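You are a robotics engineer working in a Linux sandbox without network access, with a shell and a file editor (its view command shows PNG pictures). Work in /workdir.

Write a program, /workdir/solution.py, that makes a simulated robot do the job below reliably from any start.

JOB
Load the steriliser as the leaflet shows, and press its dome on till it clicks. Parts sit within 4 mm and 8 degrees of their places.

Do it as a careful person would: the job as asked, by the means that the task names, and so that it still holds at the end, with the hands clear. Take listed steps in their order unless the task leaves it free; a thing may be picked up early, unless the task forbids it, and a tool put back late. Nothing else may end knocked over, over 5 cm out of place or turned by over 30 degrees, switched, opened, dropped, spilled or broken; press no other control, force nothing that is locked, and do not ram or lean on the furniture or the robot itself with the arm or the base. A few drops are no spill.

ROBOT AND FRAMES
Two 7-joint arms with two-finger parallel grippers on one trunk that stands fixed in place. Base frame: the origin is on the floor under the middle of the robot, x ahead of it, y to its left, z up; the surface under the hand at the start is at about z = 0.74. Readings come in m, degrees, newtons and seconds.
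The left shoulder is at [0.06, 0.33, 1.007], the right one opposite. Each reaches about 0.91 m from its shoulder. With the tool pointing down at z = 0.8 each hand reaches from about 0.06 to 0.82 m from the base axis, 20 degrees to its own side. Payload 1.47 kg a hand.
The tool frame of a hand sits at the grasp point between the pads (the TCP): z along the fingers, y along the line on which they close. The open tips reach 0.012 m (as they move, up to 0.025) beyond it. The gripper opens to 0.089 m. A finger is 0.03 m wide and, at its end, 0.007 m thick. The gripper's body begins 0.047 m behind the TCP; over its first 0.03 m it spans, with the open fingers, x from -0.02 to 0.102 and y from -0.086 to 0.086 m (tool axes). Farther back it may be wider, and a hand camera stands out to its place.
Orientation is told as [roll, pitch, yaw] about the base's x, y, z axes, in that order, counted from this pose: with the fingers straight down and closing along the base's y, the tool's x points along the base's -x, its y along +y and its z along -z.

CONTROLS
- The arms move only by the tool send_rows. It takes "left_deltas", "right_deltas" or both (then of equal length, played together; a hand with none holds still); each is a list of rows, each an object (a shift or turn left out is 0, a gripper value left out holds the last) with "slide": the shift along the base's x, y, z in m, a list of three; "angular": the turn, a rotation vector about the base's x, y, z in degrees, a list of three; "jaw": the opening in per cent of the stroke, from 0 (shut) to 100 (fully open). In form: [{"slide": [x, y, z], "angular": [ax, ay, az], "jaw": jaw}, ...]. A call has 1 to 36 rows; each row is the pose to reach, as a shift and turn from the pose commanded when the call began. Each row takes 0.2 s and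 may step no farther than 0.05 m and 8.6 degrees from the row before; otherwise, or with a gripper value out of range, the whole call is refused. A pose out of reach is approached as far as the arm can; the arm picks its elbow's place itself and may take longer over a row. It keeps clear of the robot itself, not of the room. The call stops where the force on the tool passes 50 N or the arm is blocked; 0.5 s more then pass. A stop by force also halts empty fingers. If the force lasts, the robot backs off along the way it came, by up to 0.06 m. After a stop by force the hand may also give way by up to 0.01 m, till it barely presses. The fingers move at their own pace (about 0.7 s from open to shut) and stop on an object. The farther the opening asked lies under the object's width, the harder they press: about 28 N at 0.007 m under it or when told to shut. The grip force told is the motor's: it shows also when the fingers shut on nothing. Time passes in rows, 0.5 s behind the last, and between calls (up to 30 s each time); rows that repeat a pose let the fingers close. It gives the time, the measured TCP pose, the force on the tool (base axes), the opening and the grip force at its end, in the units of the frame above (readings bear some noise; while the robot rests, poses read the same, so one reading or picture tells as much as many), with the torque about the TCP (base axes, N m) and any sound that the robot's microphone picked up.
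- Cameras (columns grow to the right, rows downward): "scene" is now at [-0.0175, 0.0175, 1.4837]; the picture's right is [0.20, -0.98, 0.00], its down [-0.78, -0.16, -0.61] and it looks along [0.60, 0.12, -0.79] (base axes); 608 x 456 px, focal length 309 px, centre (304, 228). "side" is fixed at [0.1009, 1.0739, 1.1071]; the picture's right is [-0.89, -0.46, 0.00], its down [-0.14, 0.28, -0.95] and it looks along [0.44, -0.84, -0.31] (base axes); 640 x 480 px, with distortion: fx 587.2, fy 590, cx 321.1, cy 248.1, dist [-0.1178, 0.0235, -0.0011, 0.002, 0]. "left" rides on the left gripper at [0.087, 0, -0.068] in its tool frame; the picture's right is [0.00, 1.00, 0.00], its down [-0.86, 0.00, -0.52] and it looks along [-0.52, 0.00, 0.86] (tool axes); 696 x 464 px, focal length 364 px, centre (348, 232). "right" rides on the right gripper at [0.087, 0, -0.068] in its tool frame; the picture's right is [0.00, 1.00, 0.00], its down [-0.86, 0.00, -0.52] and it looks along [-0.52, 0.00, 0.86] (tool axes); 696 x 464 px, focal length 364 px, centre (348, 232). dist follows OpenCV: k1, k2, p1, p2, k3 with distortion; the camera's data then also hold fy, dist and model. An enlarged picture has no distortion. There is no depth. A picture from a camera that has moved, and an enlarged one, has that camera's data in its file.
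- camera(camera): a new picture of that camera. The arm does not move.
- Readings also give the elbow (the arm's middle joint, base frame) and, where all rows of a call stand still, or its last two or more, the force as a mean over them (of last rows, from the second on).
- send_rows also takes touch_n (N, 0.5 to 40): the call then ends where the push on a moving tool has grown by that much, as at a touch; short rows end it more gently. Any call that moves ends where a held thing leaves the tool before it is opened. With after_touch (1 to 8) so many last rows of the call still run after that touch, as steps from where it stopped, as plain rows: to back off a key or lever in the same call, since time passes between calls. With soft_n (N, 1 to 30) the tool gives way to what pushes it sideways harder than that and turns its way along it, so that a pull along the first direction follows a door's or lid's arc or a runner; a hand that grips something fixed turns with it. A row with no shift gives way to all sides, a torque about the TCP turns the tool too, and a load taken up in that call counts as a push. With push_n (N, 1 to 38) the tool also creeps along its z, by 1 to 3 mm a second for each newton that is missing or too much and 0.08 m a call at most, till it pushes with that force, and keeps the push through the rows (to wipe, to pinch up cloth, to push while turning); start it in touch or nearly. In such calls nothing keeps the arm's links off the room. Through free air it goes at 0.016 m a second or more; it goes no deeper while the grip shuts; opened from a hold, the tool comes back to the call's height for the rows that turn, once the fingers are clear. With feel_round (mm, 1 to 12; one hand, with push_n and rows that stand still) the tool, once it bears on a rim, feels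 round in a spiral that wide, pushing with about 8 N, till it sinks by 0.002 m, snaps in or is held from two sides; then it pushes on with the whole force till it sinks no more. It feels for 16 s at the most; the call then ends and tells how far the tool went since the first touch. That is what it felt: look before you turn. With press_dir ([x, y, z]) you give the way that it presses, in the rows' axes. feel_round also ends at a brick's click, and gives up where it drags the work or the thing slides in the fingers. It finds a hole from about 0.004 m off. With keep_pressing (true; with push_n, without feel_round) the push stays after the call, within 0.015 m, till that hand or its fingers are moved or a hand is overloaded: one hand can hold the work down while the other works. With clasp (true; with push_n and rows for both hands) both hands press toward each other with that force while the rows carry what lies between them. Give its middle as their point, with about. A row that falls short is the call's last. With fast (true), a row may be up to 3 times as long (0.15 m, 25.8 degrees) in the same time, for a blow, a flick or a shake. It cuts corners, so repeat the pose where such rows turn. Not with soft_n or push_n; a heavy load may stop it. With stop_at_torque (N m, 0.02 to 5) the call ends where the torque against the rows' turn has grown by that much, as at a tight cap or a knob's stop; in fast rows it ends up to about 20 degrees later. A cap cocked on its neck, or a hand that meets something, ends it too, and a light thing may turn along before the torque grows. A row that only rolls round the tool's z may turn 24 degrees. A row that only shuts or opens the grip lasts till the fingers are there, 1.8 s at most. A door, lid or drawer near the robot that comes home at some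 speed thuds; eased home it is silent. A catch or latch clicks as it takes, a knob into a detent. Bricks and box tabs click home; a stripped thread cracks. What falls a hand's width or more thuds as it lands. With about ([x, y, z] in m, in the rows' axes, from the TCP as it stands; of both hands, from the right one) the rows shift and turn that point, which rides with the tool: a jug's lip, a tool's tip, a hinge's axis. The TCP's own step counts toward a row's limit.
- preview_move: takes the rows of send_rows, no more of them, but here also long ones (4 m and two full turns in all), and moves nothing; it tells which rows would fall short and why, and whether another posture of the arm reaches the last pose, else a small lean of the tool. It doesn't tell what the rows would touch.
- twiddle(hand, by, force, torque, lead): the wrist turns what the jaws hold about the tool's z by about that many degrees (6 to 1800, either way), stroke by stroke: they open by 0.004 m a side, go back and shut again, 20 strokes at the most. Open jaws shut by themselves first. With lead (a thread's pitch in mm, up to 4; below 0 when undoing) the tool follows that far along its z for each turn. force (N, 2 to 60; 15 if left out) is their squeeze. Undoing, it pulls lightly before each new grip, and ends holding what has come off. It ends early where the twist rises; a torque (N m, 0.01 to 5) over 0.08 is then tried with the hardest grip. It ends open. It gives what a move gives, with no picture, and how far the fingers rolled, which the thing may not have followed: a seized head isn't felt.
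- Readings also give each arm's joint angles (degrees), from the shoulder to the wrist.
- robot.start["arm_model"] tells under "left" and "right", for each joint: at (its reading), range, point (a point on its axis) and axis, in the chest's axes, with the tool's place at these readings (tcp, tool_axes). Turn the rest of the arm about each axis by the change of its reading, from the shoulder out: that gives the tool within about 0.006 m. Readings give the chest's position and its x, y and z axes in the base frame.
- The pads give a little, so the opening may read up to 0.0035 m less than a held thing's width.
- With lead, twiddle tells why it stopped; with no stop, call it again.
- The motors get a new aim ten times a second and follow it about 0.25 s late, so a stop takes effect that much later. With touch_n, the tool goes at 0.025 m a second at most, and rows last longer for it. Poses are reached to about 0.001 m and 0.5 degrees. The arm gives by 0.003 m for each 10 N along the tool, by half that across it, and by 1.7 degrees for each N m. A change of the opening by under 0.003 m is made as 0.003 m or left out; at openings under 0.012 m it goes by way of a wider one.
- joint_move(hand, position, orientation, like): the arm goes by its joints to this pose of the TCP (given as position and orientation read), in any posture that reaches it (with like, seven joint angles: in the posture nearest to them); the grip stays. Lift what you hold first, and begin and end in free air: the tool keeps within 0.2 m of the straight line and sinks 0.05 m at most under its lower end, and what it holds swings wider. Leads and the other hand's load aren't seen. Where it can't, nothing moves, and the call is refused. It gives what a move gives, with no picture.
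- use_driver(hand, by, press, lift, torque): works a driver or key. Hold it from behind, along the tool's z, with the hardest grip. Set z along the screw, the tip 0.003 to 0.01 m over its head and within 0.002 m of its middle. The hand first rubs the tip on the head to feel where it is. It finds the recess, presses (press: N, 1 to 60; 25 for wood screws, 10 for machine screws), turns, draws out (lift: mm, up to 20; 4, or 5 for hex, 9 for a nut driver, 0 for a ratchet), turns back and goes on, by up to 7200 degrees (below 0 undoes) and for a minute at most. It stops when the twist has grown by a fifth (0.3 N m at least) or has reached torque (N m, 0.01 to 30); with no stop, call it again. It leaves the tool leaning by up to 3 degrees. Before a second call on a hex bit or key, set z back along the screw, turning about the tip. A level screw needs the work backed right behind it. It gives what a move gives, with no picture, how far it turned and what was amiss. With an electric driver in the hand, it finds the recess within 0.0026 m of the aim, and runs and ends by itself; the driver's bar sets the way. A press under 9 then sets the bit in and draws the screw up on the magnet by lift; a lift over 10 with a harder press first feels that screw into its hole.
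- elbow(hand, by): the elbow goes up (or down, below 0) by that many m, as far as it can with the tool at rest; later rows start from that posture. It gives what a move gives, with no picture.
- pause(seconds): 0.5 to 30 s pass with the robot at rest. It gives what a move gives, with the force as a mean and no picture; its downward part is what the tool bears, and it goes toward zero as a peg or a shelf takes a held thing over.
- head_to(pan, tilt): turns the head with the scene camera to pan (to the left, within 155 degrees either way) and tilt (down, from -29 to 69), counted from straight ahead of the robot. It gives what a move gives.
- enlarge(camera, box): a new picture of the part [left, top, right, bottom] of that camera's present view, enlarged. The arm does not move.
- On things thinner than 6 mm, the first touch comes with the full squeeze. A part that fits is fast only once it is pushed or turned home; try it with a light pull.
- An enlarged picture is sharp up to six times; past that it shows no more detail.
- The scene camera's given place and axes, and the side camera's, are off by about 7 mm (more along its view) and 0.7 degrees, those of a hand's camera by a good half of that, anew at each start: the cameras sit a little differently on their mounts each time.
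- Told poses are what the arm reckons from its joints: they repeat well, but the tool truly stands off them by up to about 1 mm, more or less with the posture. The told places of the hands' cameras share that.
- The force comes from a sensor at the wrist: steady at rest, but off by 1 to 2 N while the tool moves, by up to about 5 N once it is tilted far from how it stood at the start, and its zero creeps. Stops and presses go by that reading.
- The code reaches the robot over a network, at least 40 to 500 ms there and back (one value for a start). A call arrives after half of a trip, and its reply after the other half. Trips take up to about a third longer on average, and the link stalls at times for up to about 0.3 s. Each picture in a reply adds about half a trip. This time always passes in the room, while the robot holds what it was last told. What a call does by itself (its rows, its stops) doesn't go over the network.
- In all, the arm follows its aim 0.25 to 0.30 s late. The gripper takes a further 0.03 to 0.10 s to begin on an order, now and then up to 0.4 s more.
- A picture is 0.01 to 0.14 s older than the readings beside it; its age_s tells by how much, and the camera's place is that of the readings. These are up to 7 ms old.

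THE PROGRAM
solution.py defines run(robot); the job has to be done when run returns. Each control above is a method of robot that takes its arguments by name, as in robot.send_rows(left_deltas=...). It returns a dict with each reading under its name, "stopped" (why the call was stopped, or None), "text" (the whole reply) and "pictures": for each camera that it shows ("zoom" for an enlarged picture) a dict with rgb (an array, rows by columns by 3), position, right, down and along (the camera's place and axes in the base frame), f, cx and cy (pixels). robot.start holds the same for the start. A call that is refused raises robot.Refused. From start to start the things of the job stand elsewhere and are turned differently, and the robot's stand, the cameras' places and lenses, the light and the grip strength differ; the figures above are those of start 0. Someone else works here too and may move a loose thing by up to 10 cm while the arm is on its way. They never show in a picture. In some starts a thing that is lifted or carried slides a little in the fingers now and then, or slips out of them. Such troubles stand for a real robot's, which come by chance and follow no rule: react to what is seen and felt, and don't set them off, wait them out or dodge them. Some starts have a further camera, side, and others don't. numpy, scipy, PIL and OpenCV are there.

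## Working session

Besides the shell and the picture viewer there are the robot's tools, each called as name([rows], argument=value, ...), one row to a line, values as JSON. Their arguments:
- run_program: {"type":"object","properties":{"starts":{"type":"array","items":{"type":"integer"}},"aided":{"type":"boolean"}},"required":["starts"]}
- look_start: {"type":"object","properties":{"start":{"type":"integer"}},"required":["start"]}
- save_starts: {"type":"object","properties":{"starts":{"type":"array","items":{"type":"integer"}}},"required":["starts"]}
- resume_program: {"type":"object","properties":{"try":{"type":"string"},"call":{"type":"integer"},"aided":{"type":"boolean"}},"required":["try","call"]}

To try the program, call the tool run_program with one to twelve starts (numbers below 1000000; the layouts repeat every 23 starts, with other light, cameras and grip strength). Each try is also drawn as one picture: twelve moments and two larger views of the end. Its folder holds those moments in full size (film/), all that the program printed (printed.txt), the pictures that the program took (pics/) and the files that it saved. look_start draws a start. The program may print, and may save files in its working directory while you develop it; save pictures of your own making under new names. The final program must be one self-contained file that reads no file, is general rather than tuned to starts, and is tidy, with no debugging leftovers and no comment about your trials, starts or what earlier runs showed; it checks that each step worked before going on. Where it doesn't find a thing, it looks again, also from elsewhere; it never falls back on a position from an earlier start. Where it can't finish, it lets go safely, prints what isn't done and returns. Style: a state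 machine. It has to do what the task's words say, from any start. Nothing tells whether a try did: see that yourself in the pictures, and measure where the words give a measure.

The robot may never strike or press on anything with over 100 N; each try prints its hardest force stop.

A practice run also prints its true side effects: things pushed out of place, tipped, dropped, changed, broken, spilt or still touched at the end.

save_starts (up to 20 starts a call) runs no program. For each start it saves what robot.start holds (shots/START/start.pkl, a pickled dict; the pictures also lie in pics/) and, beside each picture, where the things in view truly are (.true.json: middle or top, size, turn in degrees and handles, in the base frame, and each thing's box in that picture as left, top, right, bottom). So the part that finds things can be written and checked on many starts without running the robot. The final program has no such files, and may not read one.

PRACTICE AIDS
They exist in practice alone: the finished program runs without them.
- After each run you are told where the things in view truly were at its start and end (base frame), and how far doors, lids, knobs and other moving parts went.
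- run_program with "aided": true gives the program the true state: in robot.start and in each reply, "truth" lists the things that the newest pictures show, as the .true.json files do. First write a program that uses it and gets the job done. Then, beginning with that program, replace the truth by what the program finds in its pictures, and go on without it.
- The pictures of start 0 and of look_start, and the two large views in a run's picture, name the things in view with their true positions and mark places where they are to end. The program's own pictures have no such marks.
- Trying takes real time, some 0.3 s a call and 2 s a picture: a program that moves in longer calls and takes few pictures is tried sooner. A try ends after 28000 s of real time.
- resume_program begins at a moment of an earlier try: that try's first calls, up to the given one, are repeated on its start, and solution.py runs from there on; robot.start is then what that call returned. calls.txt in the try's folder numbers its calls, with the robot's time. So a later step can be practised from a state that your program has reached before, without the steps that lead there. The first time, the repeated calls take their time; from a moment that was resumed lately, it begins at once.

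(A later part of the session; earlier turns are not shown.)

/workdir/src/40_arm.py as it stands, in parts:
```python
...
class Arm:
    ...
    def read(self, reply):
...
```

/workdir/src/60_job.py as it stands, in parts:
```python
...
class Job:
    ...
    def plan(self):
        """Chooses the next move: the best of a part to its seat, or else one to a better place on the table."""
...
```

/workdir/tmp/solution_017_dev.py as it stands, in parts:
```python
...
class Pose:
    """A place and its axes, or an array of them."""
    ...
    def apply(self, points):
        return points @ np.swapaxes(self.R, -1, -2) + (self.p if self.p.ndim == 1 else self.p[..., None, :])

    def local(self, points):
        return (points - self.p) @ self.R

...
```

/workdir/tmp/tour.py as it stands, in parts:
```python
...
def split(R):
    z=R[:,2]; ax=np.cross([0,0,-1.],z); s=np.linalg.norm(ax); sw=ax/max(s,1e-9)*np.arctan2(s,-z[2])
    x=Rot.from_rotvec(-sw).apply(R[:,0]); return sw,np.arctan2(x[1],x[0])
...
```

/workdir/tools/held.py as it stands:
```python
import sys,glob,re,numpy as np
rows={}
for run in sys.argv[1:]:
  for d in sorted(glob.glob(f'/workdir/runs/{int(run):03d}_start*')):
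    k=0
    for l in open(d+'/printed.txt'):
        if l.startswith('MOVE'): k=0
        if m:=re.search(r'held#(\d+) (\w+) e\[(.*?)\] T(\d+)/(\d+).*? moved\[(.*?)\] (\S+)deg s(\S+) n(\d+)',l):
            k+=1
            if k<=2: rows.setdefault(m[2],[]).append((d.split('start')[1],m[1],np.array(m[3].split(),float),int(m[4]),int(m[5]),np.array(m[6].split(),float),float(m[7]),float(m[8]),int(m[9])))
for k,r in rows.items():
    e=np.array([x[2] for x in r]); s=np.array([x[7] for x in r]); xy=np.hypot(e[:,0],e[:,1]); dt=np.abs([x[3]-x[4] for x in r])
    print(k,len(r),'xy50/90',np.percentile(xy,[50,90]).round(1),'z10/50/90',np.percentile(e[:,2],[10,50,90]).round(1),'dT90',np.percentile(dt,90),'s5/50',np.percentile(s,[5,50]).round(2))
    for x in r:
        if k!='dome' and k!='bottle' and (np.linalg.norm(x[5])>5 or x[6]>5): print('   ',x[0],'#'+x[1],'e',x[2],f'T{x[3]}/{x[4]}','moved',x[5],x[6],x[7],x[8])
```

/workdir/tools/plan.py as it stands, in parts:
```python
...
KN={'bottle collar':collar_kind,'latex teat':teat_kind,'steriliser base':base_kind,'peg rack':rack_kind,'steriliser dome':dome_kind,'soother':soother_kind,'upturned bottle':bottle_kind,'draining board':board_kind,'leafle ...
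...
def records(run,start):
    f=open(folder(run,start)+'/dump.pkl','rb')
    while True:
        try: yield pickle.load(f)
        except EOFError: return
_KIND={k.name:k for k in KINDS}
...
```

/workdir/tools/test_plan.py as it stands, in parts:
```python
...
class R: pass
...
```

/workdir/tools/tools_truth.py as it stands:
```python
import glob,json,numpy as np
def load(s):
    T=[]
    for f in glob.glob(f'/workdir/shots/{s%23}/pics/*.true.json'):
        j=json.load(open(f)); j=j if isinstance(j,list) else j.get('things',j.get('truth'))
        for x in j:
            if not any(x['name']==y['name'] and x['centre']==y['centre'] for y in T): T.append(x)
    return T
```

run_program(starts=[2,18,19,26,28,30,31,32,34,35,36,37], aided=true)

```text
start 2: the program ran to its end; ended at 793 s after 410 calls; force stops 0; side effects: none; picture: runs/019_start2/film.png
truly, at the start (base frame, m): steriliser base middle [0.737, 0.081, 0.761], turned -112.0 degrees; peg rack middle [0.768, 0.408, 0.779], turned -145.0 degrees; upturned bottle middle [0.493, 0.546, 0.796], turned 89.0 degrees; bottle collar middle [0.531, -0.007, 0.75], turned -154.0 degrees; latex teat middle [0.507, -0.392, 0.759], turned 122.0 degrees; upturned bottle middle [0.552, 0.439, 0.806], turned 79.0 degrees; bottle collar middle [0.535, -0.123, 0.75], turned -125.0 degrees; latex teat middle [0.462, -0.174, 0.759], turned 82.0 degrees; upturned bottle middle [0.474, 0.339, 0.796], turned 4.0 degrees; bottle collar middle [0.496, -0.283, 0.75], turned 81.0 degrees; latex teat middle [0.466, -0.093, 0.759], turned 143.0 degrees; soother middle [0.572, 0.333, 0.759], turned -79.0 degrees; soother middle [0.486, -0.018, 0.754], turned 176.0 degrees; steriliser dome middle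 [0.724, -0.259, 0.819], turned -160.0 degrees; draining board middle [0.525, 0.3, 0.76], turned -90.0 degrees
truly, at the end (base frame, m): steriliser base middle [0.737, 0.081, 0.761], turned -112.0 degrees; peg rack middle [0.738, 0.081, 0.797], turned 175.0 degrees; upturned bottle middle [0.733, 0.011, 0.818], turned 2.0 degrees; bottle collar middle [0.684, 0.038, 0.772], turned -135.0 degrees; latex teat middle [0.685, 0.037, 0.801], turned -169.0 degrees; upturned bottle middle [0.809, 0.074, 0.818], turned -5.0 degrees; bottle collar middle [0.745, 0.152, 0.772], turned -120.0 degrees; latex teat middle [0.783, 0.027, 0.801], turned 112.0 degrees; upturned bottle middle [0.67, 0.087, 0.818], turned -19.0 degrees; bottle collar middle [0.783, 0.028, 0.772], turned 73.0 degrees; latex teat middle [0.746, 0.151, 0.801], turned 165.0 degrees; soother middle [0.792, 0.126, 0.788], turned 91.0 degrees; soother middle [0.694, 0.136, 0.788], turned 131.0 degrees; steriliser dome middle [0.737, 0.081, 0.849], turned -153.0 degrees; draining board middle [0.525, 0.3, 0.76], turned -90.0 degrees

start 18: the program ran to its end; ended at 730 s after 414 calls; force stops 0; side effects: none; picture: runs/019_start18/film.png
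truly, at the start (base frame, m): steriliser base middle [0.589, 0.002, 0.761], turned -90.0 degrees; peg rack middle [0.653, 0.311, 0.779], turned -27.0 degrees; upturned bottle middle [0.348, 0.109, 0.796], turned -125.0 degrees; bottle collar middle [0.351, -0.359, 0.75], turned 126.0 degrees; latex teat middle [0.413, -0.235, 0.759], turned 129.0 degrees; upturned bottle middle [0.402, 0.251, 0.806], turned 118.0 degrees; bottle collar middle [0.492, -0.333, 0.75], turned -178.0 degrees; latex teat middle [0.433, -0.099, 0.759], turned 81.0 degrees; upturned bottle middle [0.449, 0.431, 0.796], turned -69.0 degrees; bottle collar middle [0.57, -0.463, 0.75], turned 12.0 degrees; latex teat middle [0.395, -0.45, 0.759], turned -4.0 degrees; soother middle [0.425, 0.114, 0.776], turned -90.0 degrees; soother middle [0.352, -0.053, 0.763], turned -90.0 degrees; steriliser dome middle [0.671, -0.276, 0.819], turned -104.0 degrees; draining board middle [0.425, 0.2, 0.76], turned -90.0 degrees
truly, at the end (base frame, m): steriliser base middle [0.59, 0.002, 0.761], turned -90.0 degrees; peg rack middle [0.591, 0.002, 0.797], turned -42.0 degrees; upturned bottle middle [0.644, -0.044, 0.818], turned -158.0 degrees; bottle collar middle [0.544, -0.05, 0.772], turned 119.0 degrees; latex teat middle [0.589, 0.073, 0.801], turned -124.0 degrees; upturned bottle middle [0.639, 0.053, 0.818], turned 105.0 degrees; bottle collar middle [0.588, 0.072, 0.772], turned -99.0 degrees; latex teat middle [0.661, 0.006, 0.801], turned 85.0 degrees; upturned bottle middle [0.54, 0.049, 0.818], turned -102.0 degrees; bottle collar middle [0.662, 0.005, 0.772], turned 60.0 degrees; latex teat middle [0.544, -0.049, 0.801], turned 74.0 degrees; soother middle [0.522, -0.001, 0.788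], turned -95.0 degrees; soother middle [0.594, -0.068, 0.788], turned -101.0 degrees; steriliser dome middle [0.59, 0.002, 0.849], turned -65.0 degrees

start 19: the program ran to its end; ended at 833 s after 459 calls; force stops 0; side effects: none; picture: runs/019_start19/film.png
truly, at the start (base frame, m): steriliser base middle [0.607, 0.04, 0.761], turned -93.0 degrees; peg rack middle [0.595, 0.292, 0.779], turned 93.0 degrees; upturned bottle middle [0.522, 0.471, 0.796], turned -39.0 degrees; bottle collar middle [0.376, -0.026, 0.75], turned 82.0 degrees; latex teat middle [0.456, -0.251, 0.759], turned 126.0 degrees; upturned bottle middle [0.359, 0.172, 0.796], turned -94.0 degrees; bottle collar middle [0.432, -0.095, 0.75], turned -130.0 degrees; latex teat middle [0.382, -0.229, 0.759], turned -45.0 degrees; upturned bottle middle [0.425, 0.246, 0.806], turned -40.0 degrees; bottle collar middle [0.627, -0.389, 0.75], turned 122.0 degrees; latex teat middle [0.392, -0.165, 0.759], turned 57.0 degrees; soother middle [0.356, 0.4, 0.763], turned -158.0 degrees; soother middle [0.396, 0.044, 0.763], turned 47.0 degrees; steriliser dome middle [0.611, -0.212, 0.819], turned -90.0 degrees; draining board middle [0.425, 0.25, 0.76], turned -90.0 degrees
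truly, at the end (base frame, m): steriliser base middle [0.607, 0.04, 0.761], turned -93.0 degrees; peg rack middle [0.608, 0.039, 0.797], turned 68.0 degrees; upturned bottle middle [0.634, 0.105, 0.818], turned -73.0 degrees; bottle collar middle [0.581, 0.103, 0.772], turned 113.0 degrees; latex teat middle [0.544, 0.012, 0.801], turned -59.0 degrees; upturned bottle middle [0.583, -0.026, 0.818], turned -129.0 degrees; bottle collar middle [0.672, 0.013, 0.772], turned -72.0 degrees; latex teat middle [0.581, 0.103, 0.801], turned -18.0 degrees; upturned bottle middle [0.544, 0.064, 0.818], turned -55.0 degrees; bottle collar middle [0.544, 0.012, 0.772], turned -154.0 degrees; latex teat middle [0.674, 0.013, 0.801], turned 79.0 degrees; soother middle [0.673, 0.067, 0.788], turned 174.0 degrees; soother middle [0.636, -0.025, 0.788], turned 23.0 degrees; steriliser dome middle [0.607, 0.04, 0.849], turned -50.0 degrees; draining board middle [0.425, 0.25, 0.76], turned -90.0 degrees

start 26: the program ran to its end; ended at 799 s after 418 calls; force stops 0; side effects: none; picture: runs/019_start26/film.png
truly, at the start (base frame, m): steriliser base middle [0.743, 0.059, 0.761], turned -77.0 degrees; peg rack middle [0.771, 0.343, 0.779], turned -85.0 degrees; upturned bottle middle [0.555, 0.515, 0.796], turned 83.0 degrees; bottle collar middle [0.518, 0.006, 0.75], turned -128.0 degrees; latex teat middle [0.537, -0.379, 0.759], turned 175.0 degrees; upturned bottle middle [0.461, 0.158, 0.796], turned 95.0 degrees; bottle collar middle [0.513, -0.207, 0.75], turned 12.0 degrees; latex teat middle [0.464, -0.071, 0.759], turned 53.0 degrees; upturned bottle middle [0.554, 0.293, 0.806], turned 150.0 degrees; bottle collar middle [0.524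, -0.294, 0.75], turned 160.0 degrees; latex teat middle [0.548, -0.436, 0.759], turned -162.0 degrees; soother middle [0.467, 0.079, 0.763], turned -104.0 degrees; soother middle [0.525, 0.082, 0.776], turned -90.0 degrees; steriliser dome middle [0.723, -0.233, 0.819], turned -89.0 degrees; draining board middle [0.525, 0.25, 0.76], turned -90.0 degrees
truly, at the end (base frame, m): steriliser base middle [0.744, 0.059, 0.761], turned -77.0 degrees; peg rack middle [0.745, 0.059, 0.797], turned -111.0 degrees; upturned bottle middle [0.772, 0.124, 0.818], turned 66.0 degrees; bottle collar middle [0.773, -0.004, 0.772], turned -176.0 degrees; latex teat middle [0.774, -0.005, 0.801], turned -74.0 degrees; upturned bottle middle [0.721, -0.005, 0.818], turned 59.0 degrees; bottle collar middle [0.68, 0.085, 0.772], turned 77.0 degrees; latex teat middle [0.81, 0.087, 0.801], turned -12.0 degrees; upturned bottle middle [0.812, 0.034, 0.818], turned -179.0 degrees; bottle collar middle [0.809, 0.087, 0.772], turned -143.0 degrees; latex teat middle [0.68, 0.086, 0.801], turned -158.0 degrees; soother middle [0.682, 0.031, 0.788], turned -75.0 degrees; soother middle [0.717, 0.123, 0.788], turned -84.0 degrees; steriliser dome middle [0.744, 0.059, 0.849], turned -85.0 degrees

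start 28: the program ran to its end; ended at 796 s after 399 calls; force stops 0; side effects: none; picture: runs/019_start28/film.png
truly, at the start (base frame, m): steriliser base middle [0.679, 0.174, 0.761], turned -96.0 degrees; peg rack middle [0.702, 0.575, 0.779], turned -84.0 degrees; upturned bottle middle [0.498, 0.527, 0.806], turned -93.0 degrees; bottle collar middle [0.501, 0.117, 0.75], turned -84.0 degrees; latex teat middle [0.453, -0.25, 0.759], turned 83.0 degrees; upturned bottle middle [0.41, 0.554, 0.796], turned 2.0 degrees; bottle collar middle [0.45, 0.05, 0.75], turned -89.0 degrees; latex teat middle [0.461, -0.159, 0.759], turned 114.0 degrees; upturned bottle middle [0.647, 0.389, 0.796], turned 26.0 degrees; bottle collar middle [0.559, -0.148, 0.75], turned -87.0 degrees; latex teat middle [0.547, -0.025, 0.759], turned 162.0 degrees; soother middle [0.482, 0.635, 0.763], turned -7.0 degrees; soother middle [0.421, 0.221, 0.763], turned -38.0 degrees; steriliser dome middle [0.741, -0.145, 0.819], turned 109.0 degrees; draining board middle [0.491, 0.367, 0.76], turned -93.0 degrees
truly, at the end (base frame, m): steriliser base middle [0.679, 0.174, 0.761], turned -96.0 degrees; peg rack middle [0.681, 0.174, 0.797], turned -98.0 degrees; upturned bottle middle [0.692, 0.244, 0.818], turned -124.0 degrees; bottle collar middle [0.723, 0.118, 0.772], turned -149.0 degrees; latex teat middle [0.612, 0.184, 0.801], turned 172.0 degrees; upturned bottle middle [0.672, 0.105, 0.818], turned -59.0 degrees; bottle collar middle [0.612, 0.185, 0.772], turned -56.0 degrees; latex teat middle [0.737, 0.217, 0.801], turned -150.0 degrees; upturned bottle middle [0.751, 0.164, 0.818], turned 1.0 degrees; bottle collar middle [0.737, 0.215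, 0.772], turned -1.0 degrees; latex teat middle [0.724, 0.119, 0.801], turned -172.0 degrees; soother middle [0.64, 0.23, 0.788], turned -54.0 degrees; soother middle [0.625, 0.132, 0.788], turned -43.0 degrees; steriliser dome middle [0.679, 0.174, 0.849], turned 152.0 degrees; draining board middle [0.491, 0.367, 0.76], turned -93.0 degrees

start 30: the program ran to its end; ended at 634 s after 400 calls; force stops 0; side effects: none; picture: runs/019_start30/film.png
truly, at the start (base frame, m): steriliser base middle [0.742, 0.113, 0.761], turned -97.0 degrees; peg rack middle [0.799, 0.48, 0.779], turned 83.0 degrees; upturned bottle middle [0.525, 0.46, 0.806], turned -90.0 degrees; bottle collar middle [0.455, 0.209, 0.75], turned 81.0 degrees; latex teat middle [0.577, -0.206, 0.759], turned 62.0 degrees; upturned bottle middle [0.525, 0.378, 0.806], turned -65.0 degrees; bottle collar middle [0.502, -0.174, 0.75], turned -106.0 degrees; latex teat middle [0.612, -0.367, 0.759], turned -139.0 degrees; upturned bottle middle [0.5, 0.042, 0.796], turned -41.0 degrees; bottle collar middle [0.567, -0.053, 0.75], turned 88.0 degrees; latex teat middle [0.522, -0.298, 0.759], turned -35.0 degrees; soother middle [0.458, 0.506, 0.763], turned -16.0 degrees; soother middle [0.638, 0.287, 0.763], turned -32.0 degrees; steriliser dome middle [0.762, -0.195, 0.819], turned -180.0 degrees; draining board middle [0.525, 0.3, 0.76], turned -90.0 degrees
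truly, at the end (base frame, m): steriliser base middle [0.743, 0.112, 0.761], turned -97.0 degrees; peg rack middle [0.744, 0.113, 0.797], turned 50.0 degrees; upturned bottle middle [0.691, 0.158, 0.818], turned -122.0 degrees; bottle collar middle [0.674, 0.105, 0.772], turned 97.0 degrees; latex teat middle [0.797, 0.068, 0.801], turned 83.0 degrees; upturned bottle middle [0.699, 0.059, 0.818], turned -108.0 degrees; bottle collar middle [0.797, 0.069, 0.772], turned -64.0 degrees; latex teat middle [0.675, 0.107, 0.801], turned -60.0 degrees; upturned bottle middle [0.789, 0.167, 0.818], turned -55.0 degrees; bottle collar middle [0.738, 0.184, 0.772], turned 100.0 degrees; latex teat middle [0.737, 0.183, 0.801], turned -14.0 degrees; soother middle [0.75, 0.043, 0.788], turned -48.0 degrees; soother middle [0.814, 0.119, 0.788], turned -19.0 degrees; steriliser dome middle [0.743, 0.112, 0.849], turned -135.0 degrees; draining board middle [0.525, 0.3, 0.76], turned -90.0 degrees

start 31: the program ran to its end; ended at 754 s after 438 calls; force stops 0; side effects: none; picture: runs/019_start31/film.png
truly, at the start (base frame, m): steriliser base middle [0.735, 0.213, 0.761], turned -94.0 degrees; peg rack middle [0.748, 0.512, 0.779], turned -77.0 degrees; upturned bottle middle [0.501, 0.554, 0.806], turned 160.0 degrees; bottle collar middle [0.528, 0.134, 0.75], turned -111.0 degrees; latex teat middle [0.567, -0.224, 0.759], turned -3.0 degrees; upturned bottle middle [0.481, 0.285, 0.796], turned -82.0 degrees; bottle collar middle [0.504, 0.046, 0.75], turned -167.0 degrees; latex teat middle [0.599, -0.15, 0.759], turned -147.0 degrees; upturned bottle middle [0.654, 0.348, 0.764], turned 90.0 degrees; bottle collar middle [0.559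, -0.056, 0.75], turned 171.0 degrees; latex teat middle [0.574, 0.025, 0.759], turned 174.0 degrees; soother middle [0.491, 0.385, 0.763], turned 99.0 degrees; soother middle [0.494, 0.218, 0.763], turned -28.0 degrees; steriliser dome middle [0.839, -0.08, 0.819], turned 176.0 degrees; draining board middle [0.536, 0.414, 0.76], turned -88.0 degrees
truly, at the end (base frame, m): steriliser base middle [0.735, 0.213, 0.761], turned -94.0 degrees; peg rack middle [0.735, 0.212, 0.797], turned -103.0 degrees; upturned bottle middle [0.804, 0.195, 0.818], turned 153.0 degrees; bottle collar middle [0.666, 0.228, 0.772], turned -101.0 degrees; latex teat middle [0.668, 0.227, 0.801], turned 36.0 degrees; upturned bottle middle [0.753, 0.28, 0.818], turned -74.0 degrees; bottle collar middle [0.772, 0.153, 0.772], turned -150.0 degrees; latex teat middle [0.771, 0.152, 0.801], turned -111.0 degrees; upturned bottle middle [0.719, 0.144, 0.818], turned 119.0 degrees; bottle collar middle [0.795, 0.248, 0.772], turned -97.0 degrees; latex teat middle [0.795, 0.249, 0.801], turned -150.0 degrees; soother middle [0.698, 0.271, 0.788], turned 98.0 degrees; soother middle [0.676, 0.175, 0.788], turned 6.0 degrees; steriliser dome middle [0.735, 0.213, 0.849], turned 180.0 degrees; draining board middle [0.536, 0.414, 0.76], turned -88.0 degrees

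start 32: the program ran to its end; ended at 716 s after 393 calls; force stops 0; side effects: none; picture: runs/019_start32/film.png
truly, at the start (base frame, m): steriliser base middle [0.634, 0.114, 0.761], turned -102.0 degrees; peg rack middle [0.655, 0.409, 0.779], turned -10.0 degrees; upturned bottle middle [0.478, 0.419, 0.796], turned -59.0 degrees; bottle collar middle [0.412, 0.041, 0.75], turned -26.0 degrees; latex teat middle [0.409, -0.188, 0.759], turned -127.0 degrees; upturned bottle middle [0.476, 0.498, 0.796], turned -170.0 degrees; bottle collar middle [0.466, -0.402, 0.75], turned 103.0 degrees; latex teat middle [0.455, -0.325, 0.759], turned -103.0 degrees; upturned bottle middle [0.503, 0.343, 0.765], turned -81.0 degrees; bottle collar middle [0.38, -0.081, 0.75], turned -117.0 degrees; latex teat middle [0.401, -0.405, 0.759], turned -151.0 degrees; soother middle [0.347, 0.153, 0.763], turned 69.0 degrees; soother middle [0.346, 0.359, 0.763], turned 143.0 degrees; steriliser dome middle [0.641, -0.195, 0.819], turned 19.0 degrees; draining board middle [0.39, 0.323, 0.76], turned -89.0 degrees
truly, at the end (base frame, m): steriliser base middle [0.634, 0.114, 0.761], turned -102.0 degrees; peg rack middle [0.635, 0.113, 0.797], turned -43.0 degrees; upturned bottle middle [0.684, 0.164, 0.818], turned -81.0 degrees; bottle collar middle [0.705, 0.116, 0.772], turned -23.0 degrees; latex teat middle [0.706, 0.117, 0.801], turned -88.0 degrees; upturned bottle middle [0.687, 0.065, 0.818], turned 121.0 degrees; bottle collar middle [0.588, 0.062, 0.772], turned 124.0 degrees; latex teat middle [0.633, 0.183, 0.801], turned -68.0 degrees; upturned bottle middle [0.584, 0.161, 0.818], turned 65.0 degrees; bottle collar middle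 [0.632, 0.182, 0.772], turned 164.0 degrees; latex teat middle [0.588, 0.062, 0.801], turned -155.0 degrees; soother middle [0.638, 0.042, 0.788], turned 82.0 degrees; soother middle [0.565, 0.11, 0.788], turned 132.0 degrees; steriliser dome middle [0.634, 0.114, 0.849], turned 47.0 degrees; draining board middle [0.39, 0.323, 0.76], turned -89.0 degrees

start 34: the program ran to its end; ended at 782 s after 398 calls; force stops 0; side effects: none; picture: runs/019_start34/film.png
truly, at the start (base frame, m): steriliser base middle [0.718, 0.216, 0.761], turned -103.0 degrees; peg rack middle [0.747, 0.518, 0.779], turned -96.0 degrees; upturned bottle middle [0.596, 0.628, 0.765], turned 124.0 degrees; bottle collar middle [0.552, 0.001, 0.75], turned -33.0 degrees; latex teat middle [0.499, -0.339, 0.759], turned 44.0 degrees; upturned bottle middle [0.584, 0.417, 0.796], turned -63.0 degrees; bottle collar middle [0.562, -0.083, 0.75], turned -76.0 degrees; latex teat middle [0.644, -0.284, 0.759], turned -31.0 degrees; upturned bottle middle [0.458, 0.332, 0.796], turned 75.0 degrees; bottle collar middle [0.557, -0.237, 0.75], turned 50.0 degrees; latex teat middle [0.478, 0.026, 0.759], turned -56.0 degrees; soother middle [0.531, 0.308, 0.772], turned -11.0 degrees; soother middle [0.451, 0.23, 0.763], turned 90.0 degrees; steriliser dome middle [0.738, -0.072, 0.819], turned 90.0 degrees; draining board middle [0.525, 0.35, 0.76], turned -90.0 degrees
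truly, at the end (base frame, m): steriliser base middle [0.718, 0.216, 0.761], turned -103.0 degrees; peg rack middle [0.719, 0.217, 0.797], turned -129.0 degrees; upturned bottle middle [0.675, 0.163, 0.818], turned 68.0 degrees; bottle collar middle [0.726, 0.147, 0.772], turned 56.0 degrees; latex teat middle [0.726, 0.147, 0.801], turned 41.0 degrees; upturned bottle middle [0.774, 0.172, 0.818], turned -57.0 degrees; bottle collar middle [0.789, 0.223, 0.772], turned -58.0 degrees; latex teat middle [0.666, 0.261, 0.801], turned -89.0 degrees; upturned bottle middle [0.765, 0.271, 0.818], turned 70.0 degrees; bottle collar middle [0.665, 0.262, 0.772], turned 105.0 degrees; latex teat middle [0.79, 0.224, 0.801], turned 53.0 degrees; soother middle [0.713, 0.287, 0.788], turned -27.0 degrees; soother middle [0.65, 0.21, 0.788], turned 82.0 degrees; steriliser dome middle [0.718, 0.216, 0.849], turned 126.0 degrees; draining board middle [0.525, 0.35, 0.76], turned -90.0 degrees

start 35: the program ran to its end; ended at 776 s after 427 calls; force stops 0; side effects: none; picture: runs/019_start35/film.png
truly, at the start (base frame, m): steriliser base middle [0.671, 0.166, 0.761], turned -164.0 degrees; peg rack middle [0.741, 0.501, 0.779], turned -173.0 degrees; upturned bottle middle [0.522, 0.639, 0.796], turned -51.0 degrees; bottle collar middle [0.464, 0.073, 0.75], turned 139.0 degrees; latex teat middle [0.42, -0.153, 0.759], turned 90.0 degrees; upturned bottle middle [0.426, 0.606, 0.796], turned 20.0 degrees; bottle collar middle [0.477, -0.281, 0.75], turned 137.0 degrees; latex teat middle [0.475, -0.006, 0.759], turned 174.0 degrees; upturned bottle middle [0.475, 0.346, 0.806], turned -40.0 degrees; bottle collar middle [0.475, -0.163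, 0.75], turned 93.0 degrees; latex teat middle [0.492, -0.076, 0.759], turned -3.0 degrees; soother middle [0.548, 0.272, 0.76], turned 68.0 degrees; soother middle [0.404, 0.15, 0.763], turned 105.0 degrees; steriliser dome middle [0.693, -0.146, 0.819], turned -79.0 degrees; draining board middle [0.475, 0.35, 0.76], turned -90.0 degrees
truly, at the end (base frame, m): steriliser base middle [0.672, 0.166, 0.761], turned -164.0 degrees; peg rack middle [0.673, 0.165, 0.797], turned 150.0 degrees; upturned bottle middle [0.735, 0.13, 0.818], turned -106.0 degrees; bottle collar middle [0.708, 0.226, 0.772], turned -169.0 degrees; latex teat middle [0.692, 0.099, 0.801], turned 121.0 degrees; upturned bottle middle [0.613, 0.2, 0.818], turned -35.0 degrees; bottle collar middle [0.605, 0.147, 0.772], turned 156.0 degrees; latex teat middle [0.606, 0.147, 0.801], turned -157.0 degrees; upturned bottle middle [0.639, 0.104, 0.818], turned -60.0 degrees; bottle collar middle [0.692, 0.098, 0.772], turned 100.0 degrees; latex teat middle [0.707, 0.226, 0.801], turned 33.0 degrees; soother middle [0.655, 0.233, 0.788], turned 30.0 degrees; soother middle [0.741, 0.184, 0.788], turned -21.0 degrees; steriliser dome middle [0.672, 0.166, 0.849], turned -79.0 degrees; draining board middle [0.475, 0.35, 0.76], turned -90.0 degrees

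start 36: the program ran to its end; ended at 862 s after 506 calls; force stops 0; side effects: none; picture: runs/019_start36/film.png
truly, at the start (base frame, m): steriliser base middle [0.699, 0.109, 0.761], turned -97.0 degrees; peg rack middle [0.739, 0.536, 0.779], turned 147.0 degrees; upturned bottle middle [0.478, 0.551, 0.796], turned 18.0 degrees; bottle collar middle [0.51, -0.002, 0.75], turned -79.0 degrees; latex teat middle [0.492, -0.172, 0.759], turned -51.0 degrees; upturned bottle middle [0.475, 0.295, 0.806], turned -174.0 degrees; bottle collar middle [0.445, -0.073, 0.75], turned -160.0 degrees; latex teat middle [0.481, -0.306, 0.759], turned -149.0 degrees; upturned bottle middle [0.582, 0.333, 0.796], turned -119.0 degrees; bottle collar middle [0.603, -0.353, 0.75], turned -82.0 degrees; latex teat middle [0.405, -0.217, 0.759], turned -178.0 degrees; soother middle [0.4, 0.362, 0.763], turned 175.0 degrees; soother middle [0.478, 0.083, 0.754], turned 29.0 degrees; steriliser dome middle [0.676, -0.15, 0.819], turned -89.0 degrees; draining board middle [0.475, 0.3, 0.76], turned -90.0 degrees
truly, at the end (base frame, m): steriliser base middle [0.699, 0.109, 0.761], turned -97.0 degrees; peg rack middle [0.699, 0.109, 0.797], turned 116.0 degrees; upturned bottle middle [0.668, 0.171, 0.818], turned -25.0 degrees; bottle collar middle [0.762, 0.141, 0.772], turned -21.0 degrees; latex teat middle [0.634, 0.131, 0.801], turned 176.0 degrees; upturned bottle middle [0.638, 0.077, 0.818], turned 151.0 degrees; bottle collar middle [0.677, 0.043, 0.772], turned -90.0 degrees; latex teat middle [0.676, 0.044, 0.801], turned -55.0 degrees; upturned bottle middle [0.731, 0.046, 0.818], turned -164.0 degrees; bottle collar middle [0.633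, 0.131, 0.772], turned -100.0 degrees; latex teat middle [0.762, 0.141, 0.801], turned -150.0 degrees; soother middle [0.722, 0.176, 0.788], turned 150.0 degrees; soother middle [0.765, 0.087, 0.788], turned 91.0 degrees; steriliser dome middle [0.699, 0.109, 0.849], turned -64.0 degrees; draining board middle [0.475, 0.3, 0.76], turned -90.0 degrees

start 37: the program ran to its end; ended at 830 s after 500 calls; force stops 0; side effects: none; picture: runs/019_start37/film.png
truly, at the start (base frame, m): steriliser base middle [0.669, 0.086, 0.761], turned 86.0 degrees; peg rack middle [0.681, 0.374, 0.779], turned -80.0 degrees; upturned bottle middle [0.444, 0.544, 0.796], turned -134.0 degrees; bottle collar middle [0.483, 0.012, 0.75], turned 81.0 degrees; latex teat middle [0.43, -0.186, 0.759], turned 170.0 degrees; upturned bottle middle [0.367, 0.391, 0.796], turned -166.0 degrees; bottle collar middle [0.384, -0.015, 0.75], turned -73.0 degrees; latex teat middle [0.519, -0.329, 0.759], turned 123.0 degrees; upturned bottle middle [0.427, 0.238, 0.806], turned -176.0 degrees; bottle collar middle [0.396, -0.102, 0.75], turned -106.0 degrees; latex teat middle [0.443, -0.288, 0.759], turned 41.0 degrees; soother middle [0.357, 0.11, 0.763], turned 175.0 degrees; soother middle [0.479, 0.134, 0.772], turned 133.0 degrees; steriliser dome middle [0.632, -0.173, 0.819], turned -90.0 degrees; draining board middle [0.449, 0.275, 0.76], turned -88.0 degrees
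truly, at the end (base frame, m): steriliser base middle [0.669, 0.086, 0.761], turned 86.0 degrees; peg rack middle [0.67, 0.086, 0.797], turned -112.0 degrees; upturned bottle middle [0.736, 0.059, 0.818], turned -133.0 degrees; bottle collar middle [0.697, 0.022, 0.772], turned 99.0 degrees; latex teat middle [0.735, 0.113, 0.801], turned -156.0 degrees; upturned bottle middle [0.645, 0.021, 0.818], turned 108.0 degrees; bottle collar middle [0.606, 0.112, 0.772], turned -43.0 degrees; latex teat middle [0.606, 0.113, 0.801], turned 172.0 degrees; upturned bottle middle [0.698, 0.151, 0.818], turned -179.0 degrees; bottle collar middle [0.735, 0.113, 0.772], turned -66.0 degrees; latex teat middle [0.697, 0.021, 0.801], turned 49.0 degrees; soother middle [0.607, 0.058, 0.788], turned -164.0 degrees; soother middle [0.644, 0.15, 0.788], turned 137.0 degrees; steriliser dome middle [0.669, 0.086, 0.849], turned -64.0 degrees; draining board middle [0.449, 0.275, 0.76], turned -88.0 degrees
```

```bash
cd /workdir && cp -r src tmp/src_019 && python3 tools/line.py 19; python3 tools/held.py 19 | tail -15
```

```text
2: R c c c t t t' s40 s58' b b b D' P ~snap | DONE | END 410 792.7 cpu 115 real 1186
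18: R !set_down@42:part met something on way down! c' c' c' t' t t' s' s b' b b D' P ~snap | DONE | END 414 730.3 cpu 123 real 1043
19: R c c c' t t t' s s' b b' b D' !set_down@367:part met something on way down! !set_down@374:part met something on way down! !set_down@382:part met something on way down! ASIDE D D P ~snap | DONE | END 459 832.7 cpu 142 real 1272
26: R c c' c t t' t' s s b b b' D' P ~snap | DONE | END 418 798.9 cpu 121 real 1128
28: R !grasp@31:fingers did not close on part! Lrac R c c c t t t s s b b b D' P ~snap | DONE | END 399 796.0 cpu 123 real 1147
30: R c c c t t t' s s b b b D' P ~snap | DONE | END 400 634.4 cpu 114 real 979
31: R c c c t t t t s s b b b90>90 b90 D' P ~snap | DONE | END 438 753.9 cpu 115 real 1142
32: R c c c' t Ltea t t t' s s b b b89 D' P ~snap | DONE | END 393 715.9 cpu 110 real 1053
34: R c c c t t t' s s b b b91>90 b88 D P ~snap | DONE | END 398 782.3 cpu 108 real 1094
35: R c c c t t t s ASIDE s59 s130>59' s61' b b b D P ~snap | DONE | END 427 776.4 cpu 119 real 1142
36: R c c c' t t !grasp@170:stopped in row 4 (left hand): he! Ltea t' !grasp@190:stopped in row 4 (right hand): h! Ltea t' t108>38 !carry@238:stopped (left hand): held thing ! Ltea t108>38' t s58 s b b b D !grasp@436:stopped in row 4 (left hand): he! Ldom D' P ~snap | DONE | END 506 862.4 cpu 132 real 1210
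37: R c ASIDE c c c t !grasp@165:stopped in row 2 (left hand): he! Ltea t !grasp@189:stopped in row 2 (left hand): he! t t t' !grasp@259:stopped in row 2 (right hand): h! Ltea t' !grasp@283:stopped in row 2 (right hand): h! s s b b b D' P ~snap | DONE | END 500 829.9 cpu 135 real 1203
rack 24 xy50/90 [0.8 1.7] z10/50/90 [-0.7  0.2  1.2] dT90 1.0 s5/50 [0.72 0.82]
collar 74 xy50/90 [0.9 1.6] z10/50/90 [-0.6  0.1  0.8] dT90 0.0 s5/50 [0.71 0.78]
teat 79 xy50/90 [1.2 2. ] z10/50/90 [-2.7  0.1  1.5] dT90 1.0 s5/50 [0.81 0.95]
    30 #149 e [ 0.2  0.7 -5.4] T1/0 moved [-0.8  2.3 -4.8] 0.9 0.97 1
soother 52 xy50/90 [1.1 1.6] z10/50/90 [-0.9 -0.   0.9] dT90 1.0 s5/50 [0.74 0.85]
bottle 76 xy50/90 [1.6 3.5] z10/50/90 [-5.  -2.8 -0.4] dT90 1.0 s5/50 [0.46 0.6 ]
dome 26 xy50/90 [1.3 2.8] z10/50/90 [-2.2 -0.7 -0.2] dT90 0.0 s5/50 [0.78 0.88]
```

```bash
cd /workdir && grep -v '^$' runs/019_start19/printed.txt | cut -c1-210 | sed -n '/MOVE.*dome/,$p' | head -64; echo ----; grep -v '^$' runs/019_start18/printed.txt | cut -c1-210 | sed -n '6,20p'
```

```text
MOVE #349 t630 right dome at [ 0.61  -0.213  0.819] T0 -> [0.607 0.041 0.77 ] T0 merit -7.2 r18 open 49 att [14. -0. 10.] cpu3.2
APPROACH #349 t630
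    fit#354 dome e[-1.2 -1.4 -0.1] T0/0 moved[0.2 0.1 -0.0] 0.0deg s1.00
      #360 send_ r n1 p[0.6048, -0.2143, 0.8978] w0.0349 g24.4 F[-0.6, 0.4, 0.0] 
    held#362 dome e[-3.7 -2.0 -2.3] T0/0 moved[-2.1 -0.9 -2.5] 0.1deg s0.87 n1
    held#366 dome e[-2.4 -2.3 -2.5] T0/0 moved[0.1 0.1 0.4] 0.0deg s0.88 n1
      #367 send_ r n30 p[0.6038, 0.039, 0.938] w0.0349 g24.6 F[0.2, 0.5, -2.1] TOUCH M[-0.08, 0.04, -0.01]
set_down interrupted: the part met something on the way down
RECOVER #367 t669
    held#370 dome e[-2.6 -3.2 -2.3] T0/0 moved[0.1 0.2 0.3] 0.0deg s0.87 n1
    held#373 dome e[-2.3 -2.8 -2.4] T0/0 moved[-0.4 -0.3 -0.4] 0.0deg s0.83 n1
      #374 send_ r n30 p[0.6037, 0.039, 0.9375] w0.0349 g25.2 F[0.2, 0.8, -1.9] TOUCH M[-0.17, 0.08, -0.01]
set_down interrupted: the part met something on the way down
RECOVER #374 t682
    held#377 dome e[-2.6 -3.4 -1.9] T0/0 moved[0.1 -0.0 0.6] 0.0deg s0.83 n1
    held#381 dome e[-2.1 -2.2 -2.6] T0/0 moved[-0.0 -0.1 -0.5] 0.0deg s0.87 n1
      #382 send_ r n30 p[0.6038, 0.0385, 0.9365] w0.0349 g24.3 F[0.1, 0.3, -2.0] TOUCH M[-0.1, 0.07, -0.01]
set_down interrupted: the part met something on the way down
RECOVER #382 t696
SET_ASIDE #384 t699
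    held#385 dome e[-2.5 -3.1 -2.0] T0/0 moved[0.1 0.1 0.2] 0.0deg s0.85 n1
    held#390 dome e[-2.6 -2.5 -2.4] T0/0 moved[-0.6 -0.2 -0.4] 0.0deg s0.83 n1
INSPECT #398 t721
    rack off1.7 T0; collar off0.8 T1; collar off0.8 T0; soother off1.7 T0; teat off1.6 T0; teat off1.3 T0; teat off1.5 T0; soother off1.7 T0; bottle off0.7 T0; collar off0.9 T0; bottle off1.4 T0; bottle off0.3 
MOVE #406 t735 left dome at [ 0.43  -0.13   0.819] T0 -> [0.607 0.041 0.77 ] T0 merit -7.0 r18 open 49 att [-45.  -0.  10.] cpu3.5
APPROACH #406 t735
    fit#409 dome e[-0.9 0.4 0.4] T0/0 moved[3.1 2.4 0.4] 0.0deg s0.99
MOVE #409 t746 left dome at [ 0.433 -0.128  0.819] T0 -> [0.607 0.041 0.77 ] T0 merit -7.0 r18 open 49 att [-53.  -0.  10.] cpu3.9
APPROACH #409 t746
    fit#411 dome e[-0.6 0.5 0.6] T0/0 moved[0.3 0.1 0.2] 0.0deg s1.00
      #414 send_ l n1 p[0.4321, -0.1255, 0.903] w0.0356 g27.6 F[0.8, -0.5, -0.1] 
    held#416 dome e[-1.5 1.7 -1.8] T0/0 moved[-1.6 1.6 -2.1] 0.0deg s0.91 n1
    held#420 dome e[-2.7 1.3 -1.6] T0/0 moved[-0.5 0.4 -0.1] 0.0deg s0.88 n1
INSPECT #428 t781
    rack off1.7 T0; dome off2.0 T0; collar off0.8 T1; collar off0.8 T0; soother off1.7 T0; teat off1.6 T0; teat off1.3 T0; teat off1.5 T0; soother off1.7 T0; bottle off0.7 T0; collar off0.9 T0; bottle off1.4 T0
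PRESS #434 t790
      #435 send_ l n1 p[0.6203, 0.12, 1.0114] w0.0 g22.7 F[0.7, 0.3, -0.3] 
      #437 send_ l n19 p[0.6066, 0.0407, 0.9545] w0.0 g22.4 F[0.6, 0.3, 0.7] TOUCH M[-0.04, 0.09, 0.0]
      #450 send_ l n3 p[0.6067, 0.0406, 0.9529] w0.0 g21.7 F[-8.7, 6.7, 32.7]  heard: snap
INSPECT #451 t818
    rack off1.7 T0; dome off0.7 T0; collar off0.8 T1; collar off0.8 T0; soother off1.7 T0; teat off1.6 T0; teat off1.3 T0; teat off1.5 T0; soother off1.7 T0; bottle off0.7 T0; collar off0.9 T0; bottle off1.4 T0
FINISH #458 t829
Done: the steriliser is loaded and its dome has clicked.
END 459 832.7 cpu 142 real 1272
----
MOVE #25 t70 left rack at [0.655 0.311 0.779] T0 -> [0.591 0.003 0.758] T0 merit -7.2 r12 open 37 att [-8. -0.  0.] cpu4.0
APPROACH #25 t70
    fit#29 rack e[1.3 -0.4 -0.5] T0/0 y0.1 moved[-0.3 0.1 -0.4] 0.1deg s0.92
      #34 send_ l n1 p[0.6542, 0.3104, 0.809] w0.0226 g16.5 F[0.2, -0.3, 0.0] 
    held#36 rack e[0.5 -0.6 -0.7] T0/0 y0.2 moved[-0.4 -0.1 -0.1] 0.1deg s0.75 n1
    held#40 rack e[0.3 -0.0 -0.1] T0/0 y-0.2 moved[0.0 0.5 0.6] 0.1deg s0.75 n1
      #42 send_ l n11 p[0.5903, 0.0022, 0.832] w0.0226 g17.2 F[-3.6, 1.4, 1.0] TOUCH M[0.01, -0.02, -0.01]
set_down interrupted: the part met something on the way down
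RECOVER #42 t107
    held#45 rack e[0.7 -0.4 -0.3] T1/1 y0.1 moved[0.3 -0.0 -0.1] 0.9deg s0.75 n1
    held#49 rack e[0.5 -0.3 0.3] T0/0 y-0.3 moved[0.0 0.4 -0.6] 0.1deg s0.75 n1
INSPECT #54 t122
    rack off1.3 T0
MOVE #60 t131 right collar at [ 0.571 -0.464  0.75 ] T0 -> [0.662 0.005 0.762] T0 merit -9.0 r21 open 55 att [-7. -0. -0.] cpu4.2
APPROACH #60 t131
```

```bash
cd /workdir && cat > tmp/a.py <<'E'
exec(open('tools/plan.py').read())
from collections import defaultdict
out=defaultdict(list)
for run in (17,18,19):
  for d in sorted(glob.glob(f'runs/{run:03d}_start*')):
    s=int(d.split('start')[1]); prev=None; lastn=0
    for r in records(run,s):
        if r['state']=='approach': prev=None; hov=r
        if r['state']!='carry' or not r.get('held'): continue
        k=_KIND[r['held'][0]]; tool=Pose(*r['tool']); held=Pose(*r['held'][1:3]); exp=(tool*held).apply(k.shape.middle)
        c=[x for x in r['truth'] if KN.get(x['name']) is k]
        if not c: continue
        x=min(c,key=lambda x:np.linalg.norm(x['centre']-exp)); e=(x['centre']-exp)*1000
        if np.linalg.norm(e)>30: continue
        loc=tool.local(np.array(x['centre']))
        if prev is None:
            out[k.name].append(e@tool.R)
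            if np.linalg.norm(e)>3.5: print(run,s,r['n'],k.name,'first: world',e.round(1),'tool',(e@tool.R).round(1),'T',round(float((tool*held).tilt)),x['tilt'])
        elif np.linalg.norm(loc-prev)>.0025: print(run,s,r['n'],k.name,'later: world',(tool.R@(loc-prev)*1000).round(1),'tool',((loc-prev)*1000).round(1),x['tilt'])
        prev=loc
for k,v in out.items(): print(k,len(v),np.percentile(v,[10,50,90],axis=0).round(1).tolist())
E
python3 tmp/a.py
```

```text
17 11 319 bottle later: world [-0.4 -0.3 -3.6] tool [-0.3  0.3  3.6] 89
17 13 364 dome later: world [-0.3  0.8 -2.4] tool [-1.8 -0.5  1.8] 1
17 14 217 teat first: world [ 2.2 -0.3 -8.1] tool [2.2 0.2 8.1] T 0 1
18 16 297 bottle later: world [-2.1  0.4 -4.4] tool [-4.   0.5  2.7] 2
18 17 184 teat later: world [ 1.1  0.3 -4.7] tool [-0.5  1.   4.7] 1
18 19 196 teat later: world [0.3 1.  4.2] tool [-0.4 -0.9 -4.2] 0
18 19 245 teat later: world [ 0.5 -0.1  2.6] tool [ 0.6 -0.2 -2.6] 0
18 19 301 teat later: world [ 0.3 -0.8  4. ] tool [ 0.8  0.4 -4. ] 0
18 19 389 teat later: world [0.2 0.4 3.6] tool [ 0.1 -0.4 -3.6] 0
18 19 511 teat later: world [0.3 0.4 3. ] tool [-0.5 -0.1 -3. ] 0
18 19 570 teat later: world [-0.6  0.6  3.5] tool [-0.7 -0.4 -3.5] 0
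18 19 659 teat later: world [0.  0.6 3.2] tool [-0.5 -0.2 -3.2] 0
18 4 331 bottle first: world [ 0.6 -3.9 -0.7] tool [-2.6  0.6  3. ] T 89 90
19 19 148 teat later: world [-1.3  0.5 -3.3] tool [-1.4  0.2  3.3] 1
19 26 333 bottle later: world [-1.7 -0.5 -3. ] tool [-2.6 -0.4  2.2] 0
19 28 210 teat later: world [ 0.4 -0.  -3.1] tool [0.3 0.3 3.1] 0
19 30 235 soother later: world [-1.3  1.4 -1.7] tool [-2.3 -0.3  0.9] 0
19 30 261 soother later: world [-0.2 -0.6 -5.1] tool [-0.7  0.6  5. ] 2
19 30 286 bottle later: world [-0.3  0.3 -3.9] tool [-1.7 -0.2  3.6] 2
19 30 328 bottle later: world [-0.7  1.3 -4.1] tool [-1.8 -1.   3.9] 0
19 31 166 teat later: world [-1.   1.8 -2.4] tool [-1.9 -1.7  1.9] 4
19 35 165 teat later: world [-0.8 -2.3  1. ] tool [ 0.1  2.4 -1. ] 0
19 36 267 teat later: world [-1.1 -1.6 -1.7] tool [-2.1  1.5  0.2] 38
19 36 391 bottle first: world [ 0.4 -0.1 -4.4] tool [0.3 0.2 4.4] T 0 0
rack 32 [[-1.1, -0.4, -1.4], [0.3, -0.0, -0.2], [1.1, 0.6, 0.7]]
collar 96 [[-1.2, -0.7, -1.0], [-0.2, -0.0, 0.1], [1.0, 0.5, 0.8]]
teat 105 [[-0.8, -0.6, -0.4], [0.4, 0.1, 0.5], [1.3, 0.5, 1.2]]
soother 61 [[-1.3, -0.5, -0.0], [0.1, 0.0, 0.6], [1.0, 0.8, 1.4]]
bottle 95 [[-1.2, -0.6, -0.8], [0.1, -0.0, 0.0], [1.4, 0.6, 0.9]]
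dome 31 [[-0.8, -0.7, -1.0], [-0.2, 0.1, -0.0], [0.6, 0.6, 0.5]]
```

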